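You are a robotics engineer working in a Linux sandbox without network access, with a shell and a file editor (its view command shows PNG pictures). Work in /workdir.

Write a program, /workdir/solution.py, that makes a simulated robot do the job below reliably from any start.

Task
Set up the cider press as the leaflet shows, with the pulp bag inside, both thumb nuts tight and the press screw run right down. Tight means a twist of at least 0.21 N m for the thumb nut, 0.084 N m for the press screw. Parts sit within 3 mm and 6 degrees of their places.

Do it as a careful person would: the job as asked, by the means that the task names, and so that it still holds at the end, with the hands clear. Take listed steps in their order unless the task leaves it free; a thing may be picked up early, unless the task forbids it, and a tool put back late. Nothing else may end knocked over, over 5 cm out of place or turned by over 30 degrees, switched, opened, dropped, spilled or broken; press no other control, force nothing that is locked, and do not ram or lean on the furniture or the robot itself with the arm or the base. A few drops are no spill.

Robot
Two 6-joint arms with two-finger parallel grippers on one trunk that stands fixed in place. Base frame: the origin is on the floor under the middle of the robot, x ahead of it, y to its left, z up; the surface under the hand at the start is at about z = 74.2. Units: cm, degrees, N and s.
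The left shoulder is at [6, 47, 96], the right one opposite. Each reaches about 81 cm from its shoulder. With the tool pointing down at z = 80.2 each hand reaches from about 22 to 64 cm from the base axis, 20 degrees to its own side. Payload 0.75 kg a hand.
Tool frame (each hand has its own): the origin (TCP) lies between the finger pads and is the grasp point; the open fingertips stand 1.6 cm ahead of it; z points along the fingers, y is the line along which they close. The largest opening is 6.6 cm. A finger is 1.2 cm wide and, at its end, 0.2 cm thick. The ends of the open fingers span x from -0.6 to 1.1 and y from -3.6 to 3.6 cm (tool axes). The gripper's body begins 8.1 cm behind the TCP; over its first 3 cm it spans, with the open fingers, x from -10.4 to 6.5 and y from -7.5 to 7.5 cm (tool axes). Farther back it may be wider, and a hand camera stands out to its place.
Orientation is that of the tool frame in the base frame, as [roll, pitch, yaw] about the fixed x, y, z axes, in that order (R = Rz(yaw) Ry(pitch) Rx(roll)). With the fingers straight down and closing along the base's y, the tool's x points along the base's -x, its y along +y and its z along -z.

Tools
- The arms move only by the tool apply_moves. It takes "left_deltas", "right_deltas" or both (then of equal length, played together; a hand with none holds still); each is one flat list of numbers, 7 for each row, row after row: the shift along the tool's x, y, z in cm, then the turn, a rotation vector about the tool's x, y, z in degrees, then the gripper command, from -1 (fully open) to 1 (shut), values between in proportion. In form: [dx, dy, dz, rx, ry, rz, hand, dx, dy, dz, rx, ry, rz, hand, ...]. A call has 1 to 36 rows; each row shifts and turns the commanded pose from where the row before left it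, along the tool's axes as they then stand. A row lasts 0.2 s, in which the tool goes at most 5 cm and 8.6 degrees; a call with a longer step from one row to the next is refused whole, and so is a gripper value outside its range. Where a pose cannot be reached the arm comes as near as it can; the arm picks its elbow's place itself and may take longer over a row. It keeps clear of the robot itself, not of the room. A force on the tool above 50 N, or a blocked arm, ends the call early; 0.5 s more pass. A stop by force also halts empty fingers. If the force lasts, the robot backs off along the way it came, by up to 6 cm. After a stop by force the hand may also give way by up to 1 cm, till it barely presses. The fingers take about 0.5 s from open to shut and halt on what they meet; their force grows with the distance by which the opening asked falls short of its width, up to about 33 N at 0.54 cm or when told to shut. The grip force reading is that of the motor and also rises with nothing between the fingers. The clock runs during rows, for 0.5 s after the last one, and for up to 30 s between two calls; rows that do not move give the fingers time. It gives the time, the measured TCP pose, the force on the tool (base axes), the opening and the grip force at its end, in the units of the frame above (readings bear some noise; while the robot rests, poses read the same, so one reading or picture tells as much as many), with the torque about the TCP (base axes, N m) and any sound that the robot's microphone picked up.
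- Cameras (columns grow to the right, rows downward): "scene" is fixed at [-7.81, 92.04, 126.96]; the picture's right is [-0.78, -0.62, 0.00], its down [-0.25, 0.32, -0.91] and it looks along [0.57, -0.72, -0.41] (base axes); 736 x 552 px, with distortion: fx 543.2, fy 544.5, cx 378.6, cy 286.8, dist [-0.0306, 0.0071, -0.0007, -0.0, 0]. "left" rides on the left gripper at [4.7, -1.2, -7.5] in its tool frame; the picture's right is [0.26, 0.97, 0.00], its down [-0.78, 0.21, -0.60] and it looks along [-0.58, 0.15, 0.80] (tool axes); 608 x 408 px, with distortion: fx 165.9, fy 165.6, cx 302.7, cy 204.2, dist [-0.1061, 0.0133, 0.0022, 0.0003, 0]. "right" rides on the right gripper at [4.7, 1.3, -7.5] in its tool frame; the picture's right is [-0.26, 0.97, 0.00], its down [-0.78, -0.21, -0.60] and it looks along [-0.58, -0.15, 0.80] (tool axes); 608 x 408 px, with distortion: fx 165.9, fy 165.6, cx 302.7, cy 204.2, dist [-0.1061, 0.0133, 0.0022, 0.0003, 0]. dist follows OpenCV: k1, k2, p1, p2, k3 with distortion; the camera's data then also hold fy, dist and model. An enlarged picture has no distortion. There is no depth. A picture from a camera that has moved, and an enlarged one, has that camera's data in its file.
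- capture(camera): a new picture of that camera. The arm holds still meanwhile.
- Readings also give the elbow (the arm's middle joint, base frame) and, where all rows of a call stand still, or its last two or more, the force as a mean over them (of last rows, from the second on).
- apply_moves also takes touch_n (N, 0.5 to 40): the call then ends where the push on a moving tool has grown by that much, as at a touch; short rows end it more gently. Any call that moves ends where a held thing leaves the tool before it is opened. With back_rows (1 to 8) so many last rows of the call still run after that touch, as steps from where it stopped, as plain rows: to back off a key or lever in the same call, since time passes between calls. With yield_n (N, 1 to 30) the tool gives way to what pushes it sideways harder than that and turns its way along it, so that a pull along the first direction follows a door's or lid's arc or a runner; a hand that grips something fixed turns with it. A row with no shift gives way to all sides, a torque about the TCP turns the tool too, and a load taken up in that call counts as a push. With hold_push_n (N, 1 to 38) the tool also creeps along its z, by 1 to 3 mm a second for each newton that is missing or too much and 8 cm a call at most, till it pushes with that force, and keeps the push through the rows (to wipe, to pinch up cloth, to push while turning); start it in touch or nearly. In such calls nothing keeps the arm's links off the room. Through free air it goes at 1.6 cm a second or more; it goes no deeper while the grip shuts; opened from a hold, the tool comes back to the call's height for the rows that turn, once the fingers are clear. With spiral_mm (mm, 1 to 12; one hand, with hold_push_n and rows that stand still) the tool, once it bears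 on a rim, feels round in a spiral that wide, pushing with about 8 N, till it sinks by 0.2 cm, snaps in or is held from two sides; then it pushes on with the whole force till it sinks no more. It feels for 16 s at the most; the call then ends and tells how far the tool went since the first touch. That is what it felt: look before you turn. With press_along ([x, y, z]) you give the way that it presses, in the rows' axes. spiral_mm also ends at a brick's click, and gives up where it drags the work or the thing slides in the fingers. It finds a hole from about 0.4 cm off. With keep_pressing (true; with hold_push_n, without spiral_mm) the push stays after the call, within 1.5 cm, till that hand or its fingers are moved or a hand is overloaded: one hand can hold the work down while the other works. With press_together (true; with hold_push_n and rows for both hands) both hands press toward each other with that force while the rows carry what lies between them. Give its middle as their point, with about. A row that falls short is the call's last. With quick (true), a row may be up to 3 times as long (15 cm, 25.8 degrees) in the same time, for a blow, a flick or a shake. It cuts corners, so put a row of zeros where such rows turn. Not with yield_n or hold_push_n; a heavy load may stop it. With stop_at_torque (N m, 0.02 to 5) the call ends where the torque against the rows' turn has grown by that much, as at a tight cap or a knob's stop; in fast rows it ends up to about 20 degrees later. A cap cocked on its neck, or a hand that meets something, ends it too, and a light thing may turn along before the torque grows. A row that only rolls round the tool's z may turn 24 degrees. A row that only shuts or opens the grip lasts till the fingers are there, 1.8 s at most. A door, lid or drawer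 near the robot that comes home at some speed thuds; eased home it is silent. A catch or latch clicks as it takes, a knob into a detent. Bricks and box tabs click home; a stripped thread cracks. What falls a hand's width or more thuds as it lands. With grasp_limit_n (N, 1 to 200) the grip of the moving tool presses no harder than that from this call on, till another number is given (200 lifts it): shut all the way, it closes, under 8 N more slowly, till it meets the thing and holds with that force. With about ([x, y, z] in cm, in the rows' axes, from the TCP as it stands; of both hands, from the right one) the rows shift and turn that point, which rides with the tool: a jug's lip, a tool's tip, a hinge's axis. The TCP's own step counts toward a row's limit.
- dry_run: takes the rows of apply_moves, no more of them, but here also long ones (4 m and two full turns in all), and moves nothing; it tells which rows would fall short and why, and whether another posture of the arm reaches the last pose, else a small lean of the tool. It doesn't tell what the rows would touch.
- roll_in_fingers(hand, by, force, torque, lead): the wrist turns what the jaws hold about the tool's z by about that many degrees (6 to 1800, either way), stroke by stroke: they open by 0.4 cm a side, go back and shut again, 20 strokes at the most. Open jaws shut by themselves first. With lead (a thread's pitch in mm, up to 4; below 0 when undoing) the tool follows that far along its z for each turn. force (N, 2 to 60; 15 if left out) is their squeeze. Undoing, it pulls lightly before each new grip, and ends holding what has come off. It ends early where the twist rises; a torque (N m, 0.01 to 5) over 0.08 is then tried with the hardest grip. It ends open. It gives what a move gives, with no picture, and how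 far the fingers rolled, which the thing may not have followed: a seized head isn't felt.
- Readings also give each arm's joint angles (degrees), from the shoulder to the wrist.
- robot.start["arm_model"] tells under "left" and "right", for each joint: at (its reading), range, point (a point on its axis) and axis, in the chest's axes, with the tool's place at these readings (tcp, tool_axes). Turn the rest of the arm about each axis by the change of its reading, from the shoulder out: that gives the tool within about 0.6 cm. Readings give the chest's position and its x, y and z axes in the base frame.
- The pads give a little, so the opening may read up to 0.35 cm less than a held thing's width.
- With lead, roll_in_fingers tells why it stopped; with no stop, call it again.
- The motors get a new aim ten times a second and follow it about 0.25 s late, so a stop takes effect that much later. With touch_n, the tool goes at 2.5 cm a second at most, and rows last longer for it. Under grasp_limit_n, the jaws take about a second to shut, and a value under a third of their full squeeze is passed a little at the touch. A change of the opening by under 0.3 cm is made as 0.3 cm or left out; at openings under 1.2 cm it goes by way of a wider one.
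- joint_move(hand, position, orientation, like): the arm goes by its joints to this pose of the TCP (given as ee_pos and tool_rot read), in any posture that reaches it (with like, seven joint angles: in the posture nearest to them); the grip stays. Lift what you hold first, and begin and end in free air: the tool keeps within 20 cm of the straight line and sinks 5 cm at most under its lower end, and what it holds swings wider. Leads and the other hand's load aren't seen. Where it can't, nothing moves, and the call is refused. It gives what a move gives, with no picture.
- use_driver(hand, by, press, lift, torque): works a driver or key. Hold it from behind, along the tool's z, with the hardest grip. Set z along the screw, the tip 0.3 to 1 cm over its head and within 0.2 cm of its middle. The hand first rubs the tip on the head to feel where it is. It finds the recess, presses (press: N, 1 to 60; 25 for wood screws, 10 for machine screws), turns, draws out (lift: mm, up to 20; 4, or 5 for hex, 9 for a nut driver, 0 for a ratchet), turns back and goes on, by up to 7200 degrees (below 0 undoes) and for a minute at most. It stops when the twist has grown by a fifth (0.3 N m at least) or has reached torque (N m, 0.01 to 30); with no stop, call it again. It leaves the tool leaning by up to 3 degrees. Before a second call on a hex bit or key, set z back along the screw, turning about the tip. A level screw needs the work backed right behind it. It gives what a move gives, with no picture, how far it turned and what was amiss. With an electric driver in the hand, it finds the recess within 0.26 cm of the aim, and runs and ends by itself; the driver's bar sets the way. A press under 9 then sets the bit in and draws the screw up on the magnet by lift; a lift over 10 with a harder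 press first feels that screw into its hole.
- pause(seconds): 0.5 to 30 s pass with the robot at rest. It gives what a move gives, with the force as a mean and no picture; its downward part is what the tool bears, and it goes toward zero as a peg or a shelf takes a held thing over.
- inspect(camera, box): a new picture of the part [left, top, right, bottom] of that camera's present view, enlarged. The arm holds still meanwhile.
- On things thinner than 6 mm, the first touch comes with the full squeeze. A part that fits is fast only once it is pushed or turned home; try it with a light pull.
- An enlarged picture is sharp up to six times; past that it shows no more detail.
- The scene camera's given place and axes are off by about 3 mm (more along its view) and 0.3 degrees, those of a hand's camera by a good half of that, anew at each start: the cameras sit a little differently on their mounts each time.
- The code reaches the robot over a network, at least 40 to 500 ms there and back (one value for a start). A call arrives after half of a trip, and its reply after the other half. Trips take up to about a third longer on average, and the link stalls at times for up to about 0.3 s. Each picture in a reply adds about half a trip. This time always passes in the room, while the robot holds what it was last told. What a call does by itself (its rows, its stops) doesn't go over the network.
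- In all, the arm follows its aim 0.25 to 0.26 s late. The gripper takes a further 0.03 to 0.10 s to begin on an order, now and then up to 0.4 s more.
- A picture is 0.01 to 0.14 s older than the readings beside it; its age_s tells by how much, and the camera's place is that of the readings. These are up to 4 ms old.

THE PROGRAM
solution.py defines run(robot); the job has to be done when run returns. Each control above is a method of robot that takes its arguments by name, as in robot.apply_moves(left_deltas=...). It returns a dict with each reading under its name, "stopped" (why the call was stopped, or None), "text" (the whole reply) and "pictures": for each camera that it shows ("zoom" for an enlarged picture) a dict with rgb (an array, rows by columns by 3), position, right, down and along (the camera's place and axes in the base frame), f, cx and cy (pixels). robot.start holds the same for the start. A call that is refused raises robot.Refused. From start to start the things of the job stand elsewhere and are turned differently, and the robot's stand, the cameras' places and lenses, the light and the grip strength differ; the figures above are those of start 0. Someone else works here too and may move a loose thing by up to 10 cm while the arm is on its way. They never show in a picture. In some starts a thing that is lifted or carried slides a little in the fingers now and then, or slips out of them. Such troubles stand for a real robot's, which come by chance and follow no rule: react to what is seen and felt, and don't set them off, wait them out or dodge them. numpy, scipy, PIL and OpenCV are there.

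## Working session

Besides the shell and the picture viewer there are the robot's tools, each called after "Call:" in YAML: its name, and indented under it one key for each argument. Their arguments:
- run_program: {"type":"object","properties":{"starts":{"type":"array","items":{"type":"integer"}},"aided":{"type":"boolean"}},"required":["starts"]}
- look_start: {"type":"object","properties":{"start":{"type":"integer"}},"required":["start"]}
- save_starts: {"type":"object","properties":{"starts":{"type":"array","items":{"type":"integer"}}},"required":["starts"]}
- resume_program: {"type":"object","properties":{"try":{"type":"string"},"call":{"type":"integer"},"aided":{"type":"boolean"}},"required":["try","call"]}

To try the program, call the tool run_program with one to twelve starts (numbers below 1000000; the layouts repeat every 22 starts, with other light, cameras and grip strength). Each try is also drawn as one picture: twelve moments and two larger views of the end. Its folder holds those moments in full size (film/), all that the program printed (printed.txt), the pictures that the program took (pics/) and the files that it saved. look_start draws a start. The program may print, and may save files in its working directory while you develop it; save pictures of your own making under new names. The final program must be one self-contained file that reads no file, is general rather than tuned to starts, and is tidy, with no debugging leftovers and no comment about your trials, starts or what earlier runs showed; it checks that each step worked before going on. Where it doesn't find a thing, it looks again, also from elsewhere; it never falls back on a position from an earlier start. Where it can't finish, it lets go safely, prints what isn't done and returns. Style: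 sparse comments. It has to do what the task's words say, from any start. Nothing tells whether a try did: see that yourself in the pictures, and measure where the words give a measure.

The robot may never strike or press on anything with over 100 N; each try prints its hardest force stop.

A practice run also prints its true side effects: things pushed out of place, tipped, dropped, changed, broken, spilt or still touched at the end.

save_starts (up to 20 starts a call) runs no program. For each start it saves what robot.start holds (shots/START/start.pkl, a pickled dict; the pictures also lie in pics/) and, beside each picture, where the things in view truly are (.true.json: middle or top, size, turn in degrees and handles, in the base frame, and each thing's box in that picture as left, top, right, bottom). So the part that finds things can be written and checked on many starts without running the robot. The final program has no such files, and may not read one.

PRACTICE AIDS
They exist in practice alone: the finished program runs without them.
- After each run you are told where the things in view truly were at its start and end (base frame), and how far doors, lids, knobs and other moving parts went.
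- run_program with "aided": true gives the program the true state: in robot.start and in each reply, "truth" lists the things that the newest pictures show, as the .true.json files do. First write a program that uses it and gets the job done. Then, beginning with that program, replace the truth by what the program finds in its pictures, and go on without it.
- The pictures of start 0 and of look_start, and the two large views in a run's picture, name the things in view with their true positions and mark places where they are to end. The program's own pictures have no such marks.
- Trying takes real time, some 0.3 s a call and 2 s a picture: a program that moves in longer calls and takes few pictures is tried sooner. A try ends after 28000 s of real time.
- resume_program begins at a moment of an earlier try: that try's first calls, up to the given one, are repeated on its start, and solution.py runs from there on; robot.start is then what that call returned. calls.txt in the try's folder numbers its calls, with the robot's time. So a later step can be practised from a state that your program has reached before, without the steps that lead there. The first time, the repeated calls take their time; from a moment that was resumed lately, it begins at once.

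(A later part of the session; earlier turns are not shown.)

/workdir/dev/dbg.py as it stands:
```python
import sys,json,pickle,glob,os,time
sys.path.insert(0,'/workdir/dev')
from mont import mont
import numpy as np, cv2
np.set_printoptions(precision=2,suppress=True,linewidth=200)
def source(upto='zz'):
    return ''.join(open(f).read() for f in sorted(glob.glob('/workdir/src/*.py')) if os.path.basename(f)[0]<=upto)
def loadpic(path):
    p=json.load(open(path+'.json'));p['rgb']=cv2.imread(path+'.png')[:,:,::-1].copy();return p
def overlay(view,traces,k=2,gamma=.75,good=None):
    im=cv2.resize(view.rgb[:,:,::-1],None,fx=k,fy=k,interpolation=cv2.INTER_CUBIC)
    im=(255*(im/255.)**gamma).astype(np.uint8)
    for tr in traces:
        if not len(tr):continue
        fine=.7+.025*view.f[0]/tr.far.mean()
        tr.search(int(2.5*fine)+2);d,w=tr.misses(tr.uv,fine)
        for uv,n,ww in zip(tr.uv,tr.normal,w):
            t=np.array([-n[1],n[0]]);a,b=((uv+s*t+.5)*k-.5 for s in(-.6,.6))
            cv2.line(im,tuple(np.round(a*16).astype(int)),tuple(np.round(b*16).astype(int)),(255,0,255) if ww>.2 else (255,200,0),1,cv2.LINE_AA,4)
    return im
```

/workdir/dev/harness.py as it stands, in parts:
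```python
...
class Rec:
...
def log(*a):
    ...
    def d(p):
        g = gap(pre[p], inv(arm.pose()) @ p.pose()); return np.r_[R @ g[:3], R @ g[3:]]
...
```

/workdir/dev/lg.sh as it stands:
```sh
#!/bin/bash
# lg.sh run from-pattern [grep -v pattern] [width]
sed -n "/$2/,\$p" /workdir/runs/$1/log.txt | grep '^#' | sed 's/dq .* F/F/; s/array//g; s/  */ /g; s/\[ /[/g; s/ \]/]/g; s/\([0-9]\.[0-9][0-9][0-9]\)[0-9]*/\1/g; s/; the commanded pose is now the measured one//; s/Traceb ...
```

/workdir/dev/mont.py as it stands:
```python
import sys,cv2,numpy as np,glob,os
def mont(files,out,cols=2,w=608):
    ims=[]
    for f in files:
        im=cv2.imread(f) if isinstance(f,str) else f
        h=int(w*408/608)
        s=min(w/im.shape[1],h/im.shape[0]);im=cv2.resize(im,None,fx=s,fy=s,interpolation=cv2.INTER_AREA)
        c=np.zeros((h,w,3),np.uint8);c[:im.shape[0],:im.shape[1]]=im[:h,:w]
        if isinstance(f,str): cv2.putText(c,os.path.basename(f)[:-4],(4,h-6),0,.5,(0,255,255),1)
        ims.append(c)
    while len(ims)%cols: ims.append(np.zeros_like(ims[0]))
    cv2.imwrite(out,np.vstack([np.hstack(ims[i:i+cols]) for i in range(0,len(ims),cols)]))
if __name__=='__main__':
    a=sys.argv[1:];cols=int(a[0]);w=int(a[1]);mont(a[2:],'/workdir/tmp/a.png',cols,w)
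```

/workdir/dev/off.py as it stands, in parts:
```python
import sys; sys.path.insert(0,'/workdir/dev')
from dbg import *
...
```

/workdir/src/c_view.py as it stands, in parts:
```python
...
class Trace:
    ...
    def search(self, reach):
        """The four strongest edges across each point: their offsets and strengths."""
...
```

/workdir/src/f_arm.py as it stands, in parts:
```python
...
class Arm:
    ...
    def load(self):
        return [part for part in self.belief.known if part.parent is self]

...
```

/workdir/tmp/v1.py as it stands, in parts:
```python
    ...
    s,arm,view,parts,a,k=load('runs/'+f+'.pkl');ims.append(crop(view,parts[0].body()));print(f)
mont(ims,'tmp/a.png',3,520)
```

View /workdir/runs/022_start1/film.png

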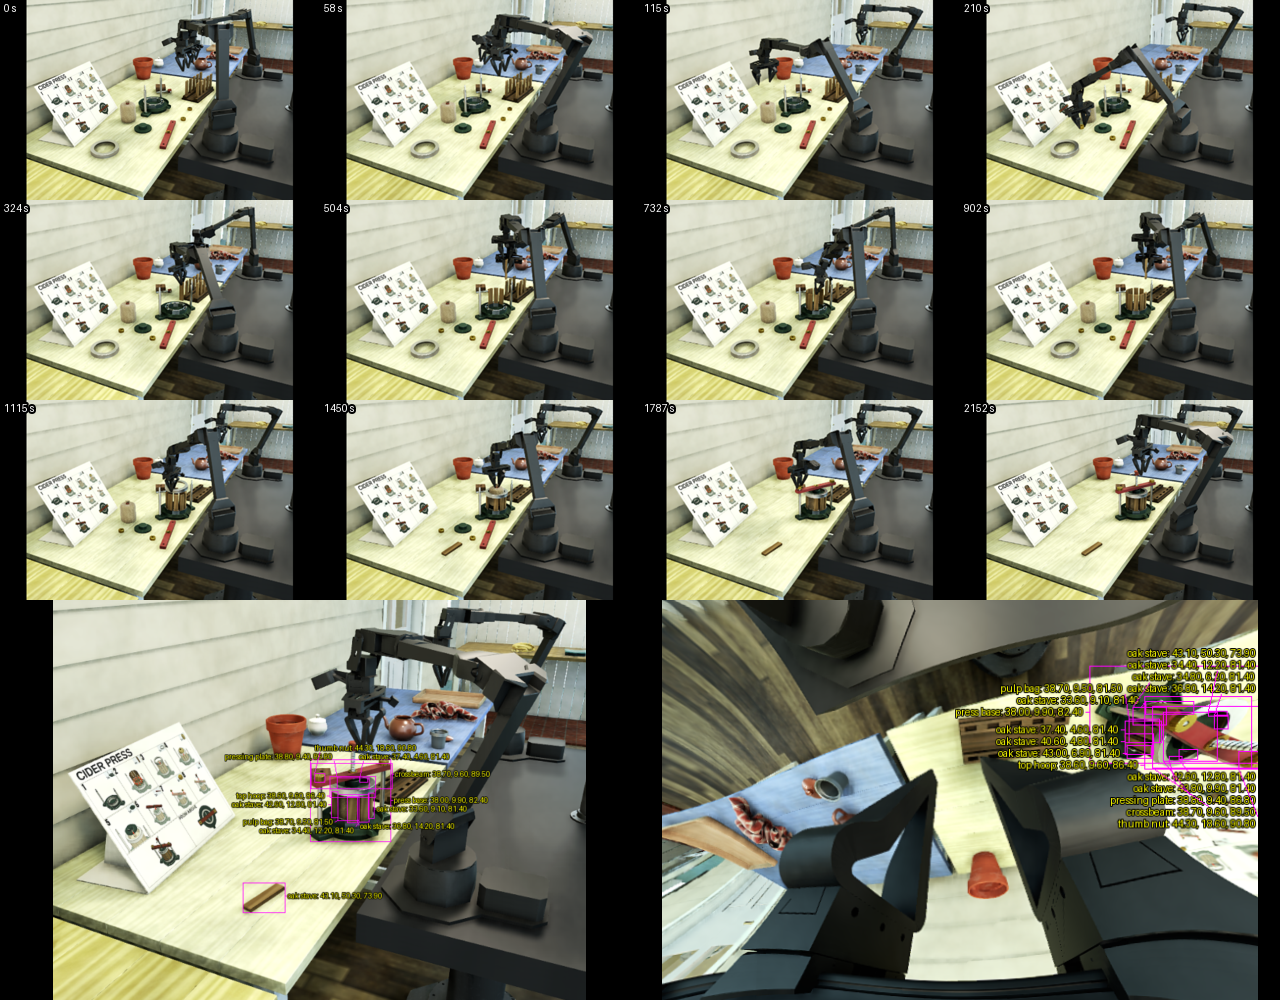

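```bash
cd /workdir && ls runs/022_start1/pics | sed -n 1,3p; ls runs/022_start1/ob | grep '_15[6-9].jpg\|_160.jpg\|_176.jpg\|_165.jpg'; cat dev/off.py; cat > tmp/raw.py <<'E'
import sys; sys.path.insert(0,'/workdir/dev')
from off import *
import glob
ims=[]
for a in sys.argv[2:]:
    run,k=a.split(':'); f=glob.glob('runs/%s/ob/*_%03d.pkl'%(run,int(k)))[0]
    b,arm,view,parts,_,_=load(f); im=cv2.resize(view.pic['rgb'][...,::-1],(760,510),interpolation=cv2.INTER_CUBIC); cv2.putText(im,a,(4,18),0,.6,(0,0,255),2); ims.append(im)
c=int(sys.argv[1])
while len(ims)%c: ims.append(ims[0]*0)
cv2.imwrite('tmp/a.png',np.vstack([np.hstack(ims[i:i+c]) for i in range(0,len(ims),c)]))
E
export OMP_NUM_THREADS=1 OPENBLAS_NUM_THREADS=1; python3 tmp/raw.py 2 022_start1:156 022_start1:158 022_start1:160 022_start1:176
```

```text
000_left.json
000_left.png
000_right.json
0535_156.jpg
0542_157.jpg
0545_158.jpg
0551_159.jpg
0554_160.jpg
0580_165.jpg
0637_176.jpg
import sys; sys.path.insert(0,'/workdir/dev')
from dbg import *
exec(source()+open('/workdir/dev/harness.py').read())
```

View /workdir/tmp/a.png

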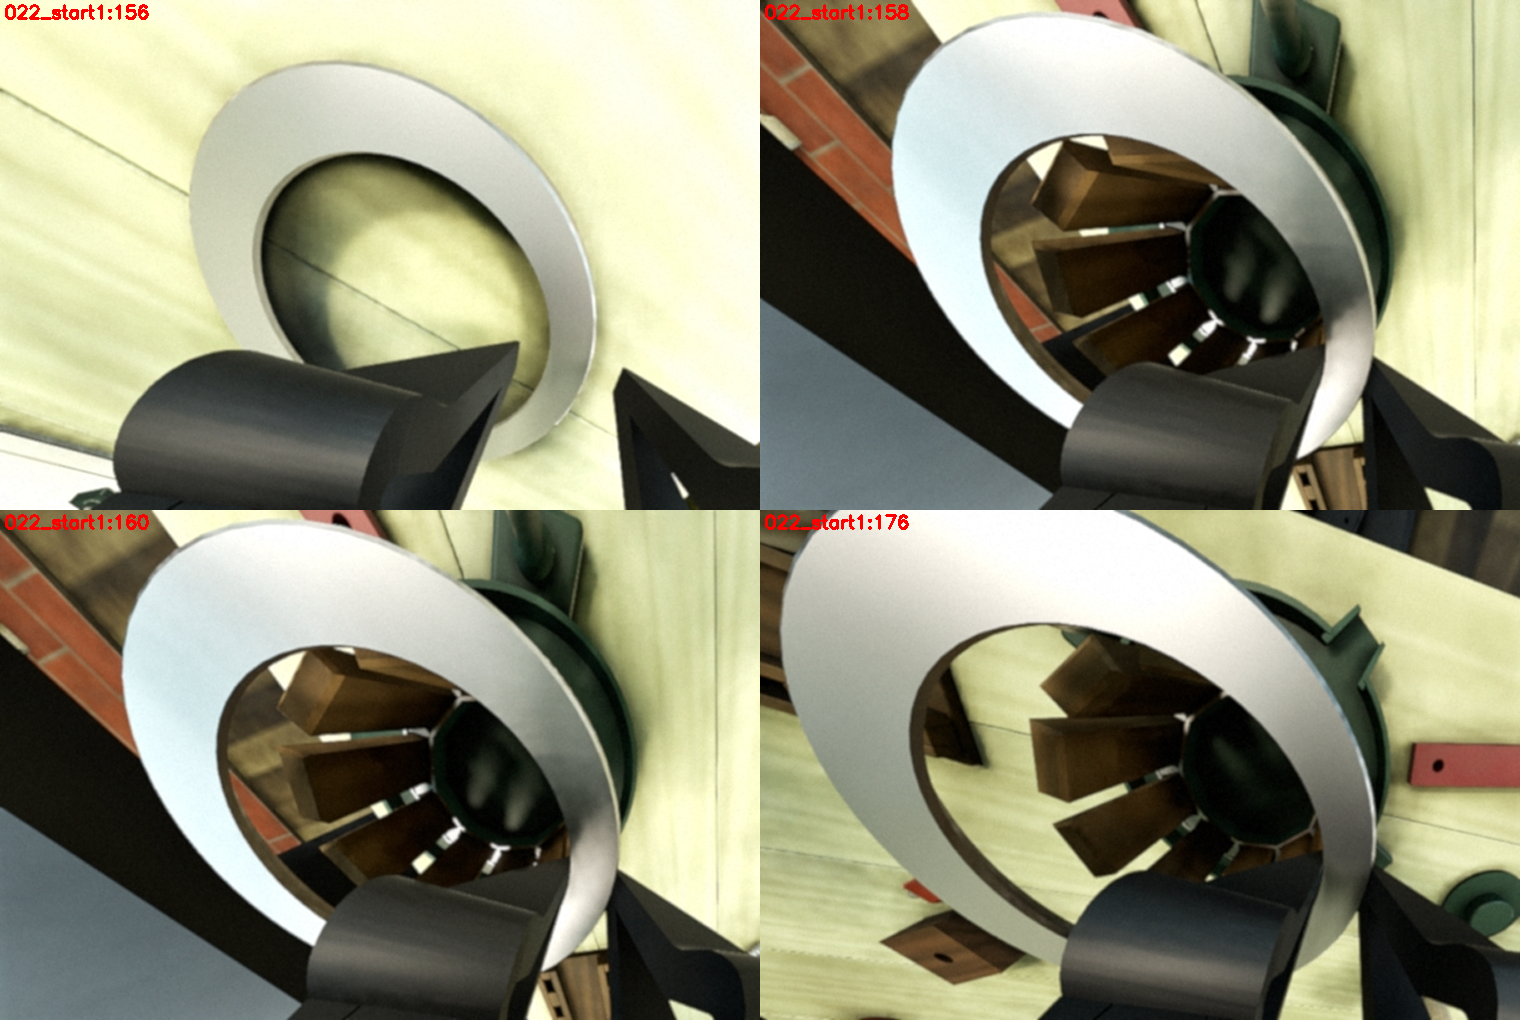

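```bash
cd /workdir && dev/lg.sh 022_start4 'STAGE tow' 'close_in\|trial\|f1[0-9][0-9] stave 0.[0-3]' 190 | sed -n 1,44p
```

```text
#409 t637 STAGE tow True cpu 49
#409 t637 fetch stave right -0.091 False
#410 t640 mv l 9 [25.94 16.2 108.75] err [-0.06 0.19 0.08] F [2. -2. 1.] 
#410 t640 tight way -0.443 best -0.4; start [26. -35. 109.] stave 19.4/7.9 room 32 [31. -25. 108. 2. 94. 30.]; end [28. -54. 90.] stave 3.0/3.0 room 19 [-46. 18. 122. 36. 94. -156.]; mid [39
#411 t645 mv r 16 [55.37 -52.86 108.17] err [0.38 0.2 -0.87] F [-1. 0. 1.] 
#413 t650 mv r 18 [28.06 -53.82 90.18] err [-0.15 0.12 -0.26] F [1. -0. 1.] 
#413 t650 mv r 34 [28.06 -53.82 90.18] err [-0.15 0.12 -0.26] F [1. -0. 1.] 
#414 t650 ob 127 r f279 stave 0.90 [0.15 -0.44 -0.09 0.12 -0.16 -0.3] TE[-0.77 -0.43 -0.22] tilt 0/0 rack 0.94 [0.14 -0.43 -0.06 0.03 -0.26 0.21]
#415 t653 mv r 9 [28.23 -54.28 83.42] err [-0.04 0.05 0.04] F [-0. -1. 1.] 
#416 t653 ob 128 r f283 stave 0.97 [0.03 0.11 -0.09 -0.2 0.24 0.05] TE[-0.74 -0.24 -0.25] tilt 0/0 rack 0.81 [0.04 0.1 -0.09 0.01 -0.08 -0.02]
#417 t655 mv r 5 [28.05 -52.17 82.34] err [-0.09 0.03 0.03] F [1. -1. 1.] 
#418 t656 mv r 3 [28.11 -51.72 81.97] err [0.02 -0.05 -0.05] F [2. -1. 2.] 
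#419 t656 ob 129 r f237 stave 0.95 [-0.01 -0.04 0.05 0.01 0.04 -0.05] TE[-0.74 -0.29 -0.22] tilt 0/0 rack 0.90 [0.02 -0.06 0.04 0. 0.11 -0.09]
#420 t658 mv r 4 [27.86 -50.28 81.19] err [-0.14 0.04 -0.11] F [1. -1. 1.] 
#421 t659 mv r 3 [28.01 -49.8 81.08] err [0.05 -0. 0.06] F [-0. -1. 0.] 
#422 t660 grip stave 0.91 1.011
#423 t662 mv r 6 [28.09 -49.77 84.66] err [0.06 -0.01 0.12] F [2. -0. -2.] 
#424 t669 mv r 28 [34.76 2.82 97.19] err [-0.24 -0.21 -0.94] F [-2. -2. 0.] 
#425 t671 mv l 7 [34.74 4.2 108.94] err [0.23 -0.24 -0.04] F [-2. 3. -2.] 
#426 t671 ob 130 l f588 stave 0.76 [-0.08 0.4 0.75 -1.56 -0.75 2.03] TE[-0.26 0.15 0.53] tilt 1/3
#427 t672 mv l 4 [34.28 4.37 107.34] err [-0.09 -0.04 -0.13] F [2. -4. 2.] 
#428 t673 mv l 3 [34.33 4.47 106.89] err [-0.04 0.06 0.03] F [4. -4. 1.] 
#429 t673 ob 131 l f509 stave 0.62 [-0.06 -0. -0.34 1.28 0.7 -1.01] TE[-0.24 0.01 0.22] tilt 1/2
#430 t673 ob 132 l f308 stave 0.76 [-0.08 0.04 -0.01 -0.6 -0.05 0.89] TE[-0.35 0.25 0.52] tilt 1/4
#430 t673 ob 133 l f308 stave 0.65 [-0.11 -0.04 0.56 -5.7 -1.62 2.31] TE[-0.47 0.53 1.16] tilt 1/1
#430 t673 ob 134 l f308 stave 0.74 [-0.2 0.67 -0.04 7.21 1.59 0.72] TE[-0.34 0.24 0.5] tilt 1/4
#430 t673 ob 135 l f308 stave 0.44 [-0.17 0.68 -0.81 6.7 1.44 -0.68] TE[-0.21 -0.22 -0.39] tilt 1/20
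#430 t673 ob 136 l f308 stave 0.49 [-0.11 0.59 0.44 0.34 -0.91 2.67] TE[-0.63 1.02 0.77] tilt 1/19
#430 t673 ob 137 l f308 stave 0.38 [0. 0. 0. 0. 0. 0.] TE[-0.11 -0.41 0.62] tilt 1/21
#430 t673 ob 138 l f308 stave 0.51 [-0.25 0.76 0.08 5.53 1.75 3.63] TE[-0.61 0.82 0.54] tilt 1/21
#430 t673 ob 139 l f308 stave 0.45 [-0.17 0.6 -0.24 3.7 -1.82 -2.2] TE[-0.51 -0.35 0.18] tilt 1/33
#430 t673 ob 140 l f308 stave 0.56 [-0.33 0.32 0.43 7.16 3.65 3.75] TE[-0.61 0.38 0.91] tilt 1/27
#430 t673 ob 141 l f308 stave 0.35 [0. 0. 0. 0. 0. 0.] TE[-0.01 -0.79 0.55] tilt 1/37
#430 t673 ob 142 l f308 stave 0.43 [-0.06 -1.02 0.92 5.15 3.48 2.84] TE[-0.42 -0.6 1.18] tilt 1/37
#430 t673 slid stave 0.615 0.763 [-0.02 0.07 0.05 -0.8 0.6 -0.38]
#431 t676 mv l 4 [34.43 3.81 105.02] err [-0.02 0.02 0.05] F [-0. 1. -0.] 
#432 t677 mv l 3 [34.44 3.77 104.41] err [-0.01 -0.03 0.04] F [-0. 0. 1.] 
#433 t678 grip stave 0.91 1.011
#435 t681 mv r 5 [36.07 -3.16 100.68] err [0.21 -0.04 0.04] F [2. 2. -0.] 
#436 t683 mv r 6 [35.97 -13.16 100.81] err [-0.11 0.01 0.14] F [2. 2. -0.] 
#437 t686 mv l 15 [36.9 6.92 93.47] err [-0.13 -0.01 0.05] F [0. 0. 1.] 
#438 t686 ob 143 l f382 stave 0.76 [-0.04 -0.13 -0.2 -0.37 0.41 0.16] TE[-0.54 -0.38 0.45] tilt 3/1 base 0.94 [-0.01 -0.08 0.01 0.03 -0.01 0.06] TE[-0. -0.31 -0.22] tilt 0/0
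#439 t688 mv l 2 [36.99 6.99 93.23] err [0.01 0.09 -0.08] F [-1. 3. -0.] 
#440 t689 mv l 3 [37.09 6.85 92.79] err [0.11 -0.05 0.08] F [-1. 0. 0.] 
```

```bash
cd /workdir && dev/lg.sh 022_start4 'STAGE kit' 'close_in\|trial\| mv \| ob \|lower\|seated' 150 | sed -n 1,42p; for s in 0 1 2 4 5 6 9 11; do echo $s $(grep -c ' rim ' runs/022_start$s/log.txt) $(grep 'STAGE tow' runs/022_start$s/log.txt); done
```

```text
#73 t130 STAGE kit True cpu 18
#82 t142 grip nut 2.96 3.045
#106 t183 grip nut 2.91 3.042
#119 t205 tow -129 21 [35.77 12.28 74.73] 90 [('left', 'beam', ([33.92, 39.01])), ('left', 'plate', ([53.01, 48.95]))]
#128 t222 grip beam 3.04 3.064
#148 t247 grip plate 4.52 4.492
#171 t283 rim 0.6
#172 t284 towed 1 15.0 0.533 [14.5 -19.8 0.1] 0.6 [-0.32 0.98 0.81 1.57]
#173 t286 ! apply_moves stopped in row 4 (left hand): the held thing left the tool
#173 t286 towed 4 19.266 -2.274 [-1.3 0.3 -0.6] 0.0 [1.44 -3.6 -2.47 -1.12]
#180 t296 base at [46.63 -2.3 74.73] -92.348 -96.568 17.826
#180 t296 tow -129 20 [35.65 12.74 74.7] 90 []
#190 t311 rim 0.6
#191 t313 towed 1 15.0 0.500 [16.5 -21.5 -2.] 0.6 [-0.24 0.84 0.9 1.82]
#192 t314 ! apply_moves stopped in row 4 (left hand): the held thing left the tool
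#192 t314 towed 4 19.001 -1.915 [1.3 -1.2 0.] 0.0 [0.94 -3.18 -2.12 -1.11]
#199 t324 base at [45.72 -1.06 74.7] -93.102 -97.344 16.277
#199 t324 tow -129 18 [35.99 12.42 74.7] 90 []
#209 t339 rim 0.65
#210 t340 towed 1 15.0 0.499 [12.7 -19.2 0.3] 0.6 [-0.44 0.9 0.91 1.91]
#211 t341 ! apply_moves stopped in row 4 (left hand): the held thing left the tool
#211 t341 towed 4 18.993 -2.078 [1.1 -1.3 -0.1] 0.0 [0.98 -3.11 -2.14 -1.11]
#218 t351 base at [44.85 0.14 74.71] -93.753 -98.097 14.771
#218 t351 tow -129 17 [35.79 12.89 74.69] 90 []
#228 t368 rim 0.65
#229 t369 towed 1 15.0 0.609 [14.6 -20.8 -0.4] 0.62 [-0.38 1.02 0.92 1.5]
#230 t370 ! apply_moves stopped in row 4 (left hand): the held thing left the tool
#230 t370 towed 4 19.879 -2.408 [1.7 -1.3 0.3] 0.0 [1.16 -3.26 -2.59 -1.2]
#237 t380 base at [44.03 1.27 74.69] -94.551 -98.745 13.360
#237 t380 tow -129 15 [36.17 12.44 74.69] 90 []
#247 t396 rim 0.65
#248 t397 towed 1 15.0 0.597 [14.4 -19.9 -4.] 0.6 [-0.29 1.09 1.05 1.64]
#249 t398 ! apply_moves stopped in row 4 (left hand): the held thing left the tool
#249 t398 towed 4 19.782 -2.155 [1. -0.1 0.2] 0.0 [0.73 -2.71 -1.94 -1.43]
#256 t408 base at [43.13 2.45 74.69] -95.187 -99.542 11.869
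#256 t408 tow -129 14 [35.91 12.86 74.69] 90 []
#266 t423 rim 0.6
#267 t425 towed 1 15.0 0.493 [13.7 -20.8 -2.6] 0.57 [-0.23 0.7 0.94 1.85]
#268 t426 ! apply_moves stopped in row 4 (left hand): the held thing left the tool
#268 t426 towed 4 18.944 -2.027 [0. 0.2 0.5] 0.0 [0.59 -2.43 -1.98 -1.4]
#275 t436 base at [42.16 3.8 74.7] -95.778 -100.177 10.229
#275 t436 tow -129 12 [36.07 12.59 74.69] 90 []
0 14 #429 t713 STAGE tow True cpu 52
1 2 #142 t271 STAGE tow True cpu 25
2 4 #140 t265 STAGE tow True cpu 24
4 13 #409 t637 STAGE tow True cpu 49
5 2 #187 t357 STAGE tow True cpu 35
6 1 #142 t278 STAGE tow True cpu 24
9 2 #154 t276 STAGE tow True cpu 31
11 1 #172 t302 STAGE tow True cpu 26
```

```bash
cd /workdir && for r in 022_start0 022_start1 022_start2 022_start5 022_start6 022_start9 022_start11 021_start0 021_start4 019_start4 019_start0; do echo "== $r"; grep -h ' towed \| rim [0-9.]*$\|held thing left' runs/$r/log.txt | head -17 | python3 -c "
import sys,re
o=''
for l in sys.stdin:
    n=[float(x) for x in re.findall(r'-?\d+\.?\d*(?:e-?\d+)?',l.split(' ',2)[2])]
    if ' rim ' in l: o+=' || rim %.2f'%n[0]
    elif 'held' in l: o+=' SLIP'
    elif len(n)>=8: o+=' [%d p%.0f lag%.1f F%.0f/%.0f o%.2f z%.1f]'%(n[0],n[1],n[2],(n[3]**2+n[4]**2)**.5,n[5],n[6],-n[7])
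    else: o+=str(n)
print(o)"; done; grep -A3 '^#171 ' runs/022_start4/log.txt | cut -c1-260|tail -4; sed -n '/^#173 /,/^#174 /p' runs/022_start4/replies.txt | cut -c1-200 | head -12
```

```text
== 022_start0
 || rim 0.59 [1 p15 lag0.6 F30/1 o0.48 z0.4] SLIP SLIP [4 p20 lag-2.1 F0/0 o0.00 z-2.1] || rim 0.62 [1 p15 lag0.6 F31/-2 o0.50 z0.3] SLIP SLIP [4 p19 lag-2.1 F3/0 o0.00 z-1.6] || rim 0.59 [1 p15 lag0.7 F30/-2 o0.53 z0.4] SLIP SLIP [4 p21 lag-2.6 F1/-1 o0.00 z-1.8] || rim 0.59 [1 p15 lag0.5 F31/-0 o0.48 z0.5]
== 022_start1
 || rim 0.53 [1 p15 lag-0.2 F14/4 o0.56 z-0.1] [4 p13 lag0.1 F12/2 o0.53 z-0.1] [7 p14 lag0.5 F13/4 o0.53 z-0.1] [10 p19 lag0.4 F16/2 o0.56 z-0.1] [13 p22 lag0.1 F15/4 o0.56 z-0.1] [16 p22 lag0.1 F18/2 o0.56 z-0.1] SLIP SLIP SLIP SLIP
== 022_start2
 || rim 0.60 [1 p15 lag-0.1 F16/2 o0.62 z0.0] [4 p14 lag-0.1 F16/3 o0.53 z0.2] [7 p14 lag0.2 F17/3 o0.53 z0.4] [10 p15 lag0.1 F17/7 o0.48 z0.5] [13 p16 lag0.3 F20/8 o0.48 z0.5]
== 022_start5
 SLIP || rim 0.61 [1 p15 lag0.1 F18/0 o0.61 z0.1] [4 p16 lag-0.0 F20/-1 o0.58 z0.2] [7 p16 lag0.1 F19/0 o0.54 z0.3] [10 p16 lag0.0 F17/8 o0.42 z0.7] [12 p16 lag0.4 F22/6 o0.45 z0.6] SLIP
== 022_start6
 || rim 0.51 [1 p15 lag0.4 F21/2 o0.51 z0.1] [4 p18 lag0.4 F26/0 o0.46 z0.4] [7 p22 lag-0.0 F22/7 o0.38 z0.7] [10 p21 lag0.3 F29/6 o0.43 z0.5] [13 p24 lag0.1 F27/7 o0.43 z0.5] [15 p24 lag-0.3 F21/11 o0.46 z0.4]
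== 022_start9
 || rim 0.61 [1 p15 lag-0.1 F16/0 o0.65 z-0.1] [4 p14 lag-0.2 F15/0 o0.65 z-0.1] [7 p13 lag-0.0 F16/0 o0.65 z-0.0] [10 p12 lag0.1 F15/0 o0.65 z0.1] [13 p13 lag0.1 F16/1 o0.65 z0.1] [16 p14 lag0.0 F16/0 o0.65 z0.1] [18 p14 lag-0.1 F17/-0 o0.65 z0.2] SLIP
== 022_start11
 || rim 0.61 [1 p15 lag0.2 F18/2 o0.65 z0.1] [4 p17 lag0.0 F18/3 o0.57 z0.1] [7 p17 lag0.0 F17/6 o0.53 z0.1] [10 p17 lag-0.1 F17/4 o0.53 z0.1] [13 p16 lag0.1 F17/4 o0.53 z0.2] [16 p17 lag0.1 F21/3 o0.49 z0.3] [19 p18 lag-0.0 F19/8 o0.49 z0.4] [21 p18 lag0.5 F19/10 o0.46 z0.4]
== 021_start0
 || rim 0.56 [0 p12 lag0.2 F24/-0 o0.53 z0.3] [1 p13 lag0.8 F27/-1 o0.50 z0.3] [4 p18 lag1.2 F35/-4 o0.31 z0.9] SLIP SLIP [7 p25 lag-1.9 F1/0 o0.00 z-1.7] || rim 0.56 [0 p12 lag0.4 F20/7 o0.56 z0.0] [1 p14 lag0.8 F30/-5 o0.56 z0.1] [4 p19 lag1.0 F36/-6 o0.34 z0.8] SLIP SLIP [7 p25 lag-2.5 F1/-1 o0.00 z-1.5] || rim 0.59 [0 p12 lag0.4 F22/5 o0.56 z-0.1] [1 p14 lag0.7 F29/-6 o0.56 z0.1]
== 021_start4
 || rim 0.60 [0 p12 lag0.1 F18/0 o0.60 z-0.0] [1 p13 lag0.5 F24/-3 o0.57 z0.1] [4 p16 lag0.4 F0/-1 o0.00 z1.0] SLIP SLIP [7 p18 lag1.9 F0/0 o0.00 z0.2] || rim 0.60 [0 p12 lag0.3 F17/5 o0.60 z0.0] [1 p14 lag0.7 F24/-5 o0.55 z0.1] [4 p18 lag1.2 F33/0 o0.34 z1.2] SLIP SLIP [7 p25 lag0.6 F1/1 o0.00 z-1.2] || rim 0.62 [0 p12 lag0.3 F17/2 o0.60 z0.0] [1 p14 lag0.6 F24/-4 o0.57 z0.1]
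== 019_start4
 || rim 0.60 SLIP SLIP [-5 p10 lag0.0 F1/-0 o0.00 z-1.5] || rim 0.60 SLIP SLIP [-3 p7 lag0.0 F1/1 o0.00 z-1.4] || rim 0.62 SLIP SLIP [-1 p4 lag0.0 F1/0 o0.00 z-1.4] || rim 0.60 SLIP SLIP [0 p0 lag0.0 F3/-2 o0.00 z-1.3] || rim 0.60
== 019_start0
 || rim 0.59 SLIP SLIP [-8 p7 lag0.0 F2/0 o0.00 z-1.4] || rim 0.56 SLIP SLIP [-5 p4 lag0.0 F1/-0 o0.00 z-1.4] || rim 0.59 SLIP SLIP [-2 p2 lag0.0 F1/-1 o0.00 z-1.4] || rim 0.56 SLIP SLIP [0 p0 lag0.0 F2/1 o0.00 z-0.7] || rim 0.59
#171 t283 rim 0.6
#172 t284 mv l 2 [40.14  3.25 79.43] err [ 0.69 -2.09  1.67] dq [ 0.96 -1.18  5.45 -0.07  0.2  -0.06] qerr [-0.74 -0.73 -2.06 -0.19 -2.04  1.62] F [ 14. -20.   0.] 
#172 t284 towed 1 15.0 0.5333326803059684 [ 14.5 -19.8   0.1] 0.6 [-0.32  0.98  0.81  1.57]
#173 t286   ! apply_moves stopped in row 4 (left hand): the held thing left the tool; the commanded pose is now the measured one
#173 apply_moves real 298 cpu 27 rss 287 {'left_deltas': 4, 'grasp_limit_n': 21.559996865468648}
time: 286.3
left_ee_pos: [38.12, 9.73, 77.75]
left_tool_rot: [-173.6, -2.0, 38.0]
left_wrist_force: [-1.3, 0.3, -0.6]
left_moment: [-0.07, -0.05, 0.0]
left_opening: 0.0
left_grasp_force: 0.0
left_joint angles: [50.1, 45.5, 0.0, 74.9, -2.5, 66.0, -90.7]
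left_elbow: [22.39, 27.4, 112.78]
right_ee_pos: [25.58, -34.43, 109.25]
right_tool_rot: [177.1, 0.9, -178.9]
```

```bash
cd /workdir && dev/lg.sh 022_start5 'STAGE beam' 'close_in\|probe\| mv \|guesses' 170 | grep -v '^#[0-9]* t[0-9]* *TE\|^#[0-9]* t[0-9]* *$' | sed 's/ beam \([0-9.]*\) \[.*/ beam \1/' | tail -42 | cut -c1-150
```

```text
#751 t1397 stroke nut 3 False 154.283 0.003 2.82 [-0.6 -1.1 1.1] [33.67 0.13 93.6]
#754 t1402 ob 202 l f820 nut 0.99 [0.02 0. 0.03 -0.35 0.01 0.03] TE[-0.66 -0.29 0.1] tilt 0/0 beam 1.00
#754 t1402 height [11.11 -0.01 17.92] 0.022
#757 t1408 grip nut 2.78 2.930
#759 t1415 stroke nut 4 False 154.959 0.038 2.82 [1.8 -2.1 -3.7] [33.59 0.09 93.52]
#762 t1420 ob 203 l f841 nut 0.98 [-0.03 -0.02 -0.03 -0.22 0.05 -0.02] TE[-0.67 -0.31 0.12] tilt 0/0 beam 1.00
#762 t1420 height [11.12 -0. 17.84] 0.021
#765 t1425 grip nut 2.78 2.930
#767 t1432 stroke nut 5 False 154.701 0.015 2.82 [-0.2 1.3 1.] [33.6 0.14 93.14]
#770 t1437 ob 204 l f734 nut 0.25 [0. 0. 0. 0. 0. 0.] TE[1.53 -0.81 0.11] tilt 0/0 beam 0.34
#770 t1437 MISHAP Trouble('the nut is not on its thread') run_down:2062>take_again:2045 
#779 t1457 trial nut [31.75 0.46 92.03] [-0.12 -0.06 0.99] [[0.97, 0.92, 0.0, 0.92, 0.97], [0.28, 0.0, 0.0, 0.23, 0.3]]
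#779 t1457 trial nut [32.54 -0.91 74.13] [-0. -0. 1.] [[0.29, 0.29, 0.4, 0.0, 0.0], [0.36, 0.0, 0.0, 0.0, 0.75]]
#779 t1457 trial nut [30. 0.49 74.51] [0. -0. 1.] [[0.22, 0.3, 0.46, 0.0, 0.2], [0.12, 0.01, 0.0, 0.02, 0.18]]
#779 t1457 trial nut [18.53 -10.49 74.25] [-0. -0. 1.] [[0.3, 0.0, 0.37, 0.0, 0.3], [0.01, 0.0, 0.01, 0.0, 0.01]]
#779 t1457 trial nut [46.97 0.38 74.17] [0. -0. 1.] [[0.17, 0.36, 0.0, 0.23, 0.21], [0.0, 0.0, 0.0, 0.0, 0.0]]
#779 t1457 trial nut [31.11 -0.02 90.12] [0.5 -0.25 0.83] [[0.38, 0.5, 0.0, 0.54, 0.41], [0.35, 0.01, 0.0, 0.41, 0.45]]
#779 t1457 trial nut [31.86 1.36 90.9] [0.88 0.45 0.17] [[0.42, 0.2, 0.0, 0.57, 0.32], [0.39, 0.0, 0.0, 0.49, 0.36]]
#779 t1457 trial nut [31.57 0.33 91.71] [0.76 -0.23 -0.61] [[0.64, 0.73, 0.0, 0.41, 0.76], [0.49, 0.0, 0.0, 0.27, 0.49]]
#779 t1457 trial nut [31.31 0.3 91.87] [0.31 0.95 0.05] [[0.4, 0.88, 0.0, 0.52, 0.47], [0.45, 0.0, 0.0, 0.15, 0.48]]
#779 t1457 trial nut [31.36 18.57 75.02] [0. 1. 0.] [[0.0, 0.0, 0.0, 0.0, 0.0], [0.0, 0.03, 0.0, 0.0, 0.0]]
#779 t1457 trial nut [31.55 18.42 75.02] [0. 1. 0.] [[0.0, 0.0, 0.0, 0.0, 0.0], [0.0, 0.02, 0.0, 0.0, 0.0]]
#779 t1457 trial nut [30.34 15.52 74.26] [0. 0. 1.] [[0.0, 0.0, 0.0, 0.0, 0.0], [0.0, 0.0, 0.0, 0.0, 0.0]]
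#779 t1457 trial nut [28.03 14.71 74.26] [0. 0. 1.] [[0.0, 0.0, 0.0, 0.0, 0.0], [0.0, 0.0, 0.0, 0.0, 0.0]]
#779 t1457 search nut 0.887 [31.57 0.33 91.71] [0.76 -0.23 -0.61]
#779 t1457 fetch nut left -1.326 False
#781 t1469 ob 205 l f871 nut 0.50 [0.56 0.13 0.14 0.25 -1.19 -0.1] TE[-0.08 -0.44 -0.37] tilt 0/53
#784 t1473 ob 206 l f800 nut 0.56 [-0. -0.06 0.03 0.28 -0.42 -0.08] TE[-0.08 -0.5 -0.36] tilt 0/54
#792 t1490 grip nut 4.16 2.929
#792 t1490 MISHAP Trouble('the left hand missed the nut') run_down:2056>fetch:1806>pick:1594>attach:1561>shut_on:1556 
#794 t1494 ! apply_moves stopped in row 9 (left hand): the arm was blocked
#796 t1501 fetch nut left -1.238 False
#798 t1506 ob 207 l f865 nut 0.48 [-0.7 0.32 0. -0.06 -0.07 -0.04] TE[-0.18 -0.49 -0.36] tilt 0/54
#801 t1510 ob 208 l f794 nut 0.56 [-0.03 0.01 0.03 0.13 -0.24 -0.05] TE[-0.22 -0.47 -0.35] tilt 0/54
#809 t1527 grip nut 4.06 2.929
#809 t1527 MISHAP Trouble('the left hand missed the nut') run_down:2056>fetch:1806>pick:1594>attach:1561>shut_on:1556 
#811 t1534 fetch nut left -1.152 False
#813 t1539 ob 209 l f775 nut 0.47 [0.31 0.11 0.21 -0.03 -0.25 0.13] TE[-0.13 -0.27 -0.27] tilt 0/54
#816 t1543 ob 210 l f760 nut 0.48 [-0.04 -0.07 0.04 0.32 0.01 -0.21] TE[-0.17 -0.33 -0.25] tilt 0/54
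#824 t1556 grip nut 0.0 2.929
#824 t1556 MISHAP Trouble('the left hand missed the nut') run_down:2056>fetch:1806>pick:1594>attach:1561>shut_on:1556 
#824 t1556 STAGE nut0 False cpu 98
```

```bash
cd /workdir && cat > tmp/ho.py <<'E'
import re,glob,numpy as np
num=lambda s:[float(x) for x in re.findall(r'-?\d+\.?\d*(?:e-?\d+)?',s)]
for f in sorted(glob.glob('runs/022*/log.txt')):
    out=[];state=0
    for l in open(f):
        if 'STAGE' in l: state=0
        m=re.search(r'ob \d+ (\w) f\d+ stave ([\d.]+) \[(.*?)\] TE\[(.*?)\]',l)
        if m and m[1]=='l':
            if state==0: pri=num(m[4])[2]-num(m[3])[2]; state=1
            if ' base ' not in l: post=num(m[4])[2]
            elif state==1:
                b=num(re.search(r'base .*TE\[(.*?)\]',l)[1])[2]; out.append('%+.1f/%+.1f'%(pri-b,post-b)); state=2
    print(f[9:16],' '.join(out))
E
python3 tmp/ho.py
```

```text
start0/ +0.2/+0.4 +0.2/+0.3 +0.2/+0.3 +0.3/+0.3 +0.2/+0.3 +0.2/+0.4 +0.1/+0.3 +0.4/+0.3 +0.4/+0.3 +0.4/+0.3
start1/ -0.1/+0.2 -0.1/+0.1 -0.1/+0.1 +0.2/+0.2 +0.3/+0.0 +0.1/+0.2 -0.0/+0.1 +0.3/+0.2 +0.1/+0.2 +0.1/+0.2
start11 +0.1/+0.1 +0.3/+0.1 +0.1/+0.5 +0.1/+0.1 +0.2/+0.1 +0.0/+0.1 +0.3/+0.1 +0.1/+0.1 +0.2/+0.1 +0.3/+0.2
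start2/ -0.0/+0.1 +0.1/+0.2 +0.0/+0.2 +0.5/+0.3 +0.1/+0.2 +0.1/+0.3 +0.2/+0.2 +0.4/+0.3 +0.2/+0.2 +0.2/+0.2
start4/ +0.0/+1.4 +0.2/+0.7 +0.2/+0.6 +0.3/+0.2 +0.3/+0.6 +0.2/+0.2 +0.3/+0.6 +0.4/+0.2 +0.2/+0.7 +0.3/+0.2
start5/ +0.1/+0.2 +0.3/+0.3 +0.2/+0.2 +0.2/+0.3 +0.4/+0.2 +0.2/+0.2 +0.2/+0.2 +0.2/+0.2 +0.2/+0.2 +0.3/+0.3
start6/ +0.2/+0.3 +0.1/+0.2 +0.2/+0.3 +0.2/+0.2 +0.2/+0.3 +0.1/+0.2 +0.2/+0.2 +0.3/+0.3 +0.2/+0.3 +0.2/+0.2
start9/ +0.2/+0.2 +0.2/+0.2 +0.2/+0.8 +0.7/+0.9 +0.2/+0.2 +0.2/+0.8 +0.3/+0.3 +0.2/+0.3 +0.5/+1.0 +0.4/+0.3
```

```bash
cd /workdir && dev/lg.sh 022_start0 'check_seat plate 0' 'close_in\|probe\| mv \|guesses' 150 | grep -v '^#[0-9]* t[0-9]* *TE\|^#[0-9]* t[0-9]* *$' | head -12; dev/lg.sh 022_start11 'check_seat bag 0' 'close_in\|probe\| mv \|guesses' 150 | grep -v '^#[0-9]* t[0-9]* *TE\|^#[0-9]* t[0-9]* *$' | head -12; a=$(ls runs/022_start0/ob/0947_*.jpg runs/022_start0/ob/0949_*.jpg runs/022_start11/ob/0677_*.jpg runs/022_start11/ob/0679_*.jpg runs/022_start6/ob/0681_*.jpg runs/022_start4/ob/0866_*.jpg); python3 dev/mont.py 2 760 $a
```

```text
#947 t1569 check_seat plate 0 0.625 0.862 [-0.02 -0.01 0.07] 1.188
#949 t1572 ob 245 l f360 plate 0.69 [0.05 0.17 0.01 -0.92 -1.04 0.06] TE[-0.7 0.97 -0.08] tilt 0/1 base 0.82 [-0.01 0.07 -0.01 0.03 0.02 0.04] TE[-0.7
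#949 t1572 check_seat plate 1 0.688 0.741 [-0.1 0.08 0.02] 1.418
#957 t1587 trial plate [42.89 20.05 87.4] [0.05 0.03 1.] [[0.81, 0.64, 0.82, 0.69, 0.7], [0.79, 0.87, 0.83, 0.2, 0.8]]
#957 t1587 trial plate [42.95 20.02 87.38] [0.09 0.04 1.] [[0.77, 0.62, 0.85, 0.66, 0.76], [0.77, 0.87, 0.85, 0.21, 0.78]]
#957 t1587 trial plate [27.66 11.87 75.03] [0. 0. 1.] [[0.16, 0.0, 0.22, 0.16, 0.16], [0.22, 0.0, 0.01, 0.08, 0.22]]
#957 t1587 trial plate [27.66 33.54 75.03] [0. 0. 1.] [[0.0, 0.24, 0.0, 0.0, 0.0], [0.0, 0.01, 0.0, 0.0, 0.0]]
#957 t1587 trial plate [27.66 15.21 75.03] [0. 0. 1.] [[0.3, 0.0, 0.14, 0.16, 0.3], [0.22, 0.0, 0.01, 0.14, 0.22]]
#957 t1587 trial plate [27.04 20.53 75.07] [-0. 0. 1.] [[0.22, 0.38, 0.22, 0.06, 0.22], [0.12, 0.01, 0.0, 0.15, 0.11]]
#957 t1587 trial plate [42.04 20.08 87.71] [0.47 0.05 -0.88] [[0.41, 0.28, 0.2, 0.26, 0.55], [0.69, 0.81, 0.83, 0.21, 0.71]]
#957 t1587 trial plate [42.13 20.09 87.86] [0.44 -0.04 -0.9] [[0.59, 0.28, 0.2, 0.23, 0.62], [0.69, 0.82, 0.79, 0.21, 0.71]]
#957 t1587 trial plate [42.66 20.07 87.23] [0.08 0.08 -0.99] [[0.55, 0.66, 0.82, 0.56, 0.85], [0.74, 0.81, 0.79, 0.27, 0.78]]
#677 t1134 check_seat bag 0 0.520 0.220 [0.14 0.03 0.04] 0.614
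#679 t1136 ob 198 l f358 bag 0.45 [-0.16 0.28 -0.02 -0.43 0.21 0.42] TE[-0.17 0.3 0.15] tilt 0/1 base 0.85 [0. 0.06 -0. 0.04 0.01 -0.02] TE[0.07 -0.14
#679 t1136 check_seat bag 1 0.45 0.206 [-0.25 -0.1 -0.02] 0.515
#687 t1150 trial bag [33.16 14.51 82.45] [-0.02 0.14 0.99] [[0.51, 0.66, 0.38, 0.31, 0.51], [0.23, 0.31, 0.25, 0.22, 0.22]]
#687 t1150 trial bag [33.7 13.64 82.5] [-0.02 0.07 1.] [[0.43, 0.41, 0.75, 0.52, 0.47], [0.23, 0.35, 0.33, 0.21, 0.23]]
#687 t1150 trial bag [40.97 26.92 79.33] [0. 0. 1.] [[0.27, 0.25, 0.28, 0.32, 0.27], [0.07, 0.04, 0.05, 0.18, 0.07]]
#687 t1150 trial bag [34.55 -0.44 79.44] [-0.01 0. 1.] [[0.45, 0.25, 0.09, 0.0, 0.49], [0.02, 0.02, 0.01, 0.13, 0.02]]
#687 t1150 trial bag [27.21 3.27 79.61] [-0.01 -0. 1.] [[0.1, 0.14, 0.36, 0.53, 0.03], [0.02, 0.09, 0.01, 0.26, 0.02]]
#687 t1150 trial bag [49.64 18.58 79.33] [0. 0. 1.] [[0.06, 0.0, 0.18, 0.13, 0.06], [0.01, 0.79, 0.01, 0.01, 0.01]]
#687 t1150 trial bag [34.29 13.72 82.55] [0.4 -0.13 0.91] [[0.41, 0.49, 0.43, 0.31, 0.42], [0.23, 0.32, 0.31, 0.22, 0.22]]
#687 t1150 trial bag [34.16 13.25 83.14] [0.2 0.32 0.93] [[0.56, 0.46, 0.42, 0.33, 0.48], [0.23, 0.31, 0.32, 0.2, 0.22]]
#687 t1150 trial bag [33.75 12.61 83.] [0.34 0.31 -0.89] [[0.5, 0.33, 0.0, 0.55, 0.59], [0.19, 0.23, 0.29, 0.23, 0.19]]
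```

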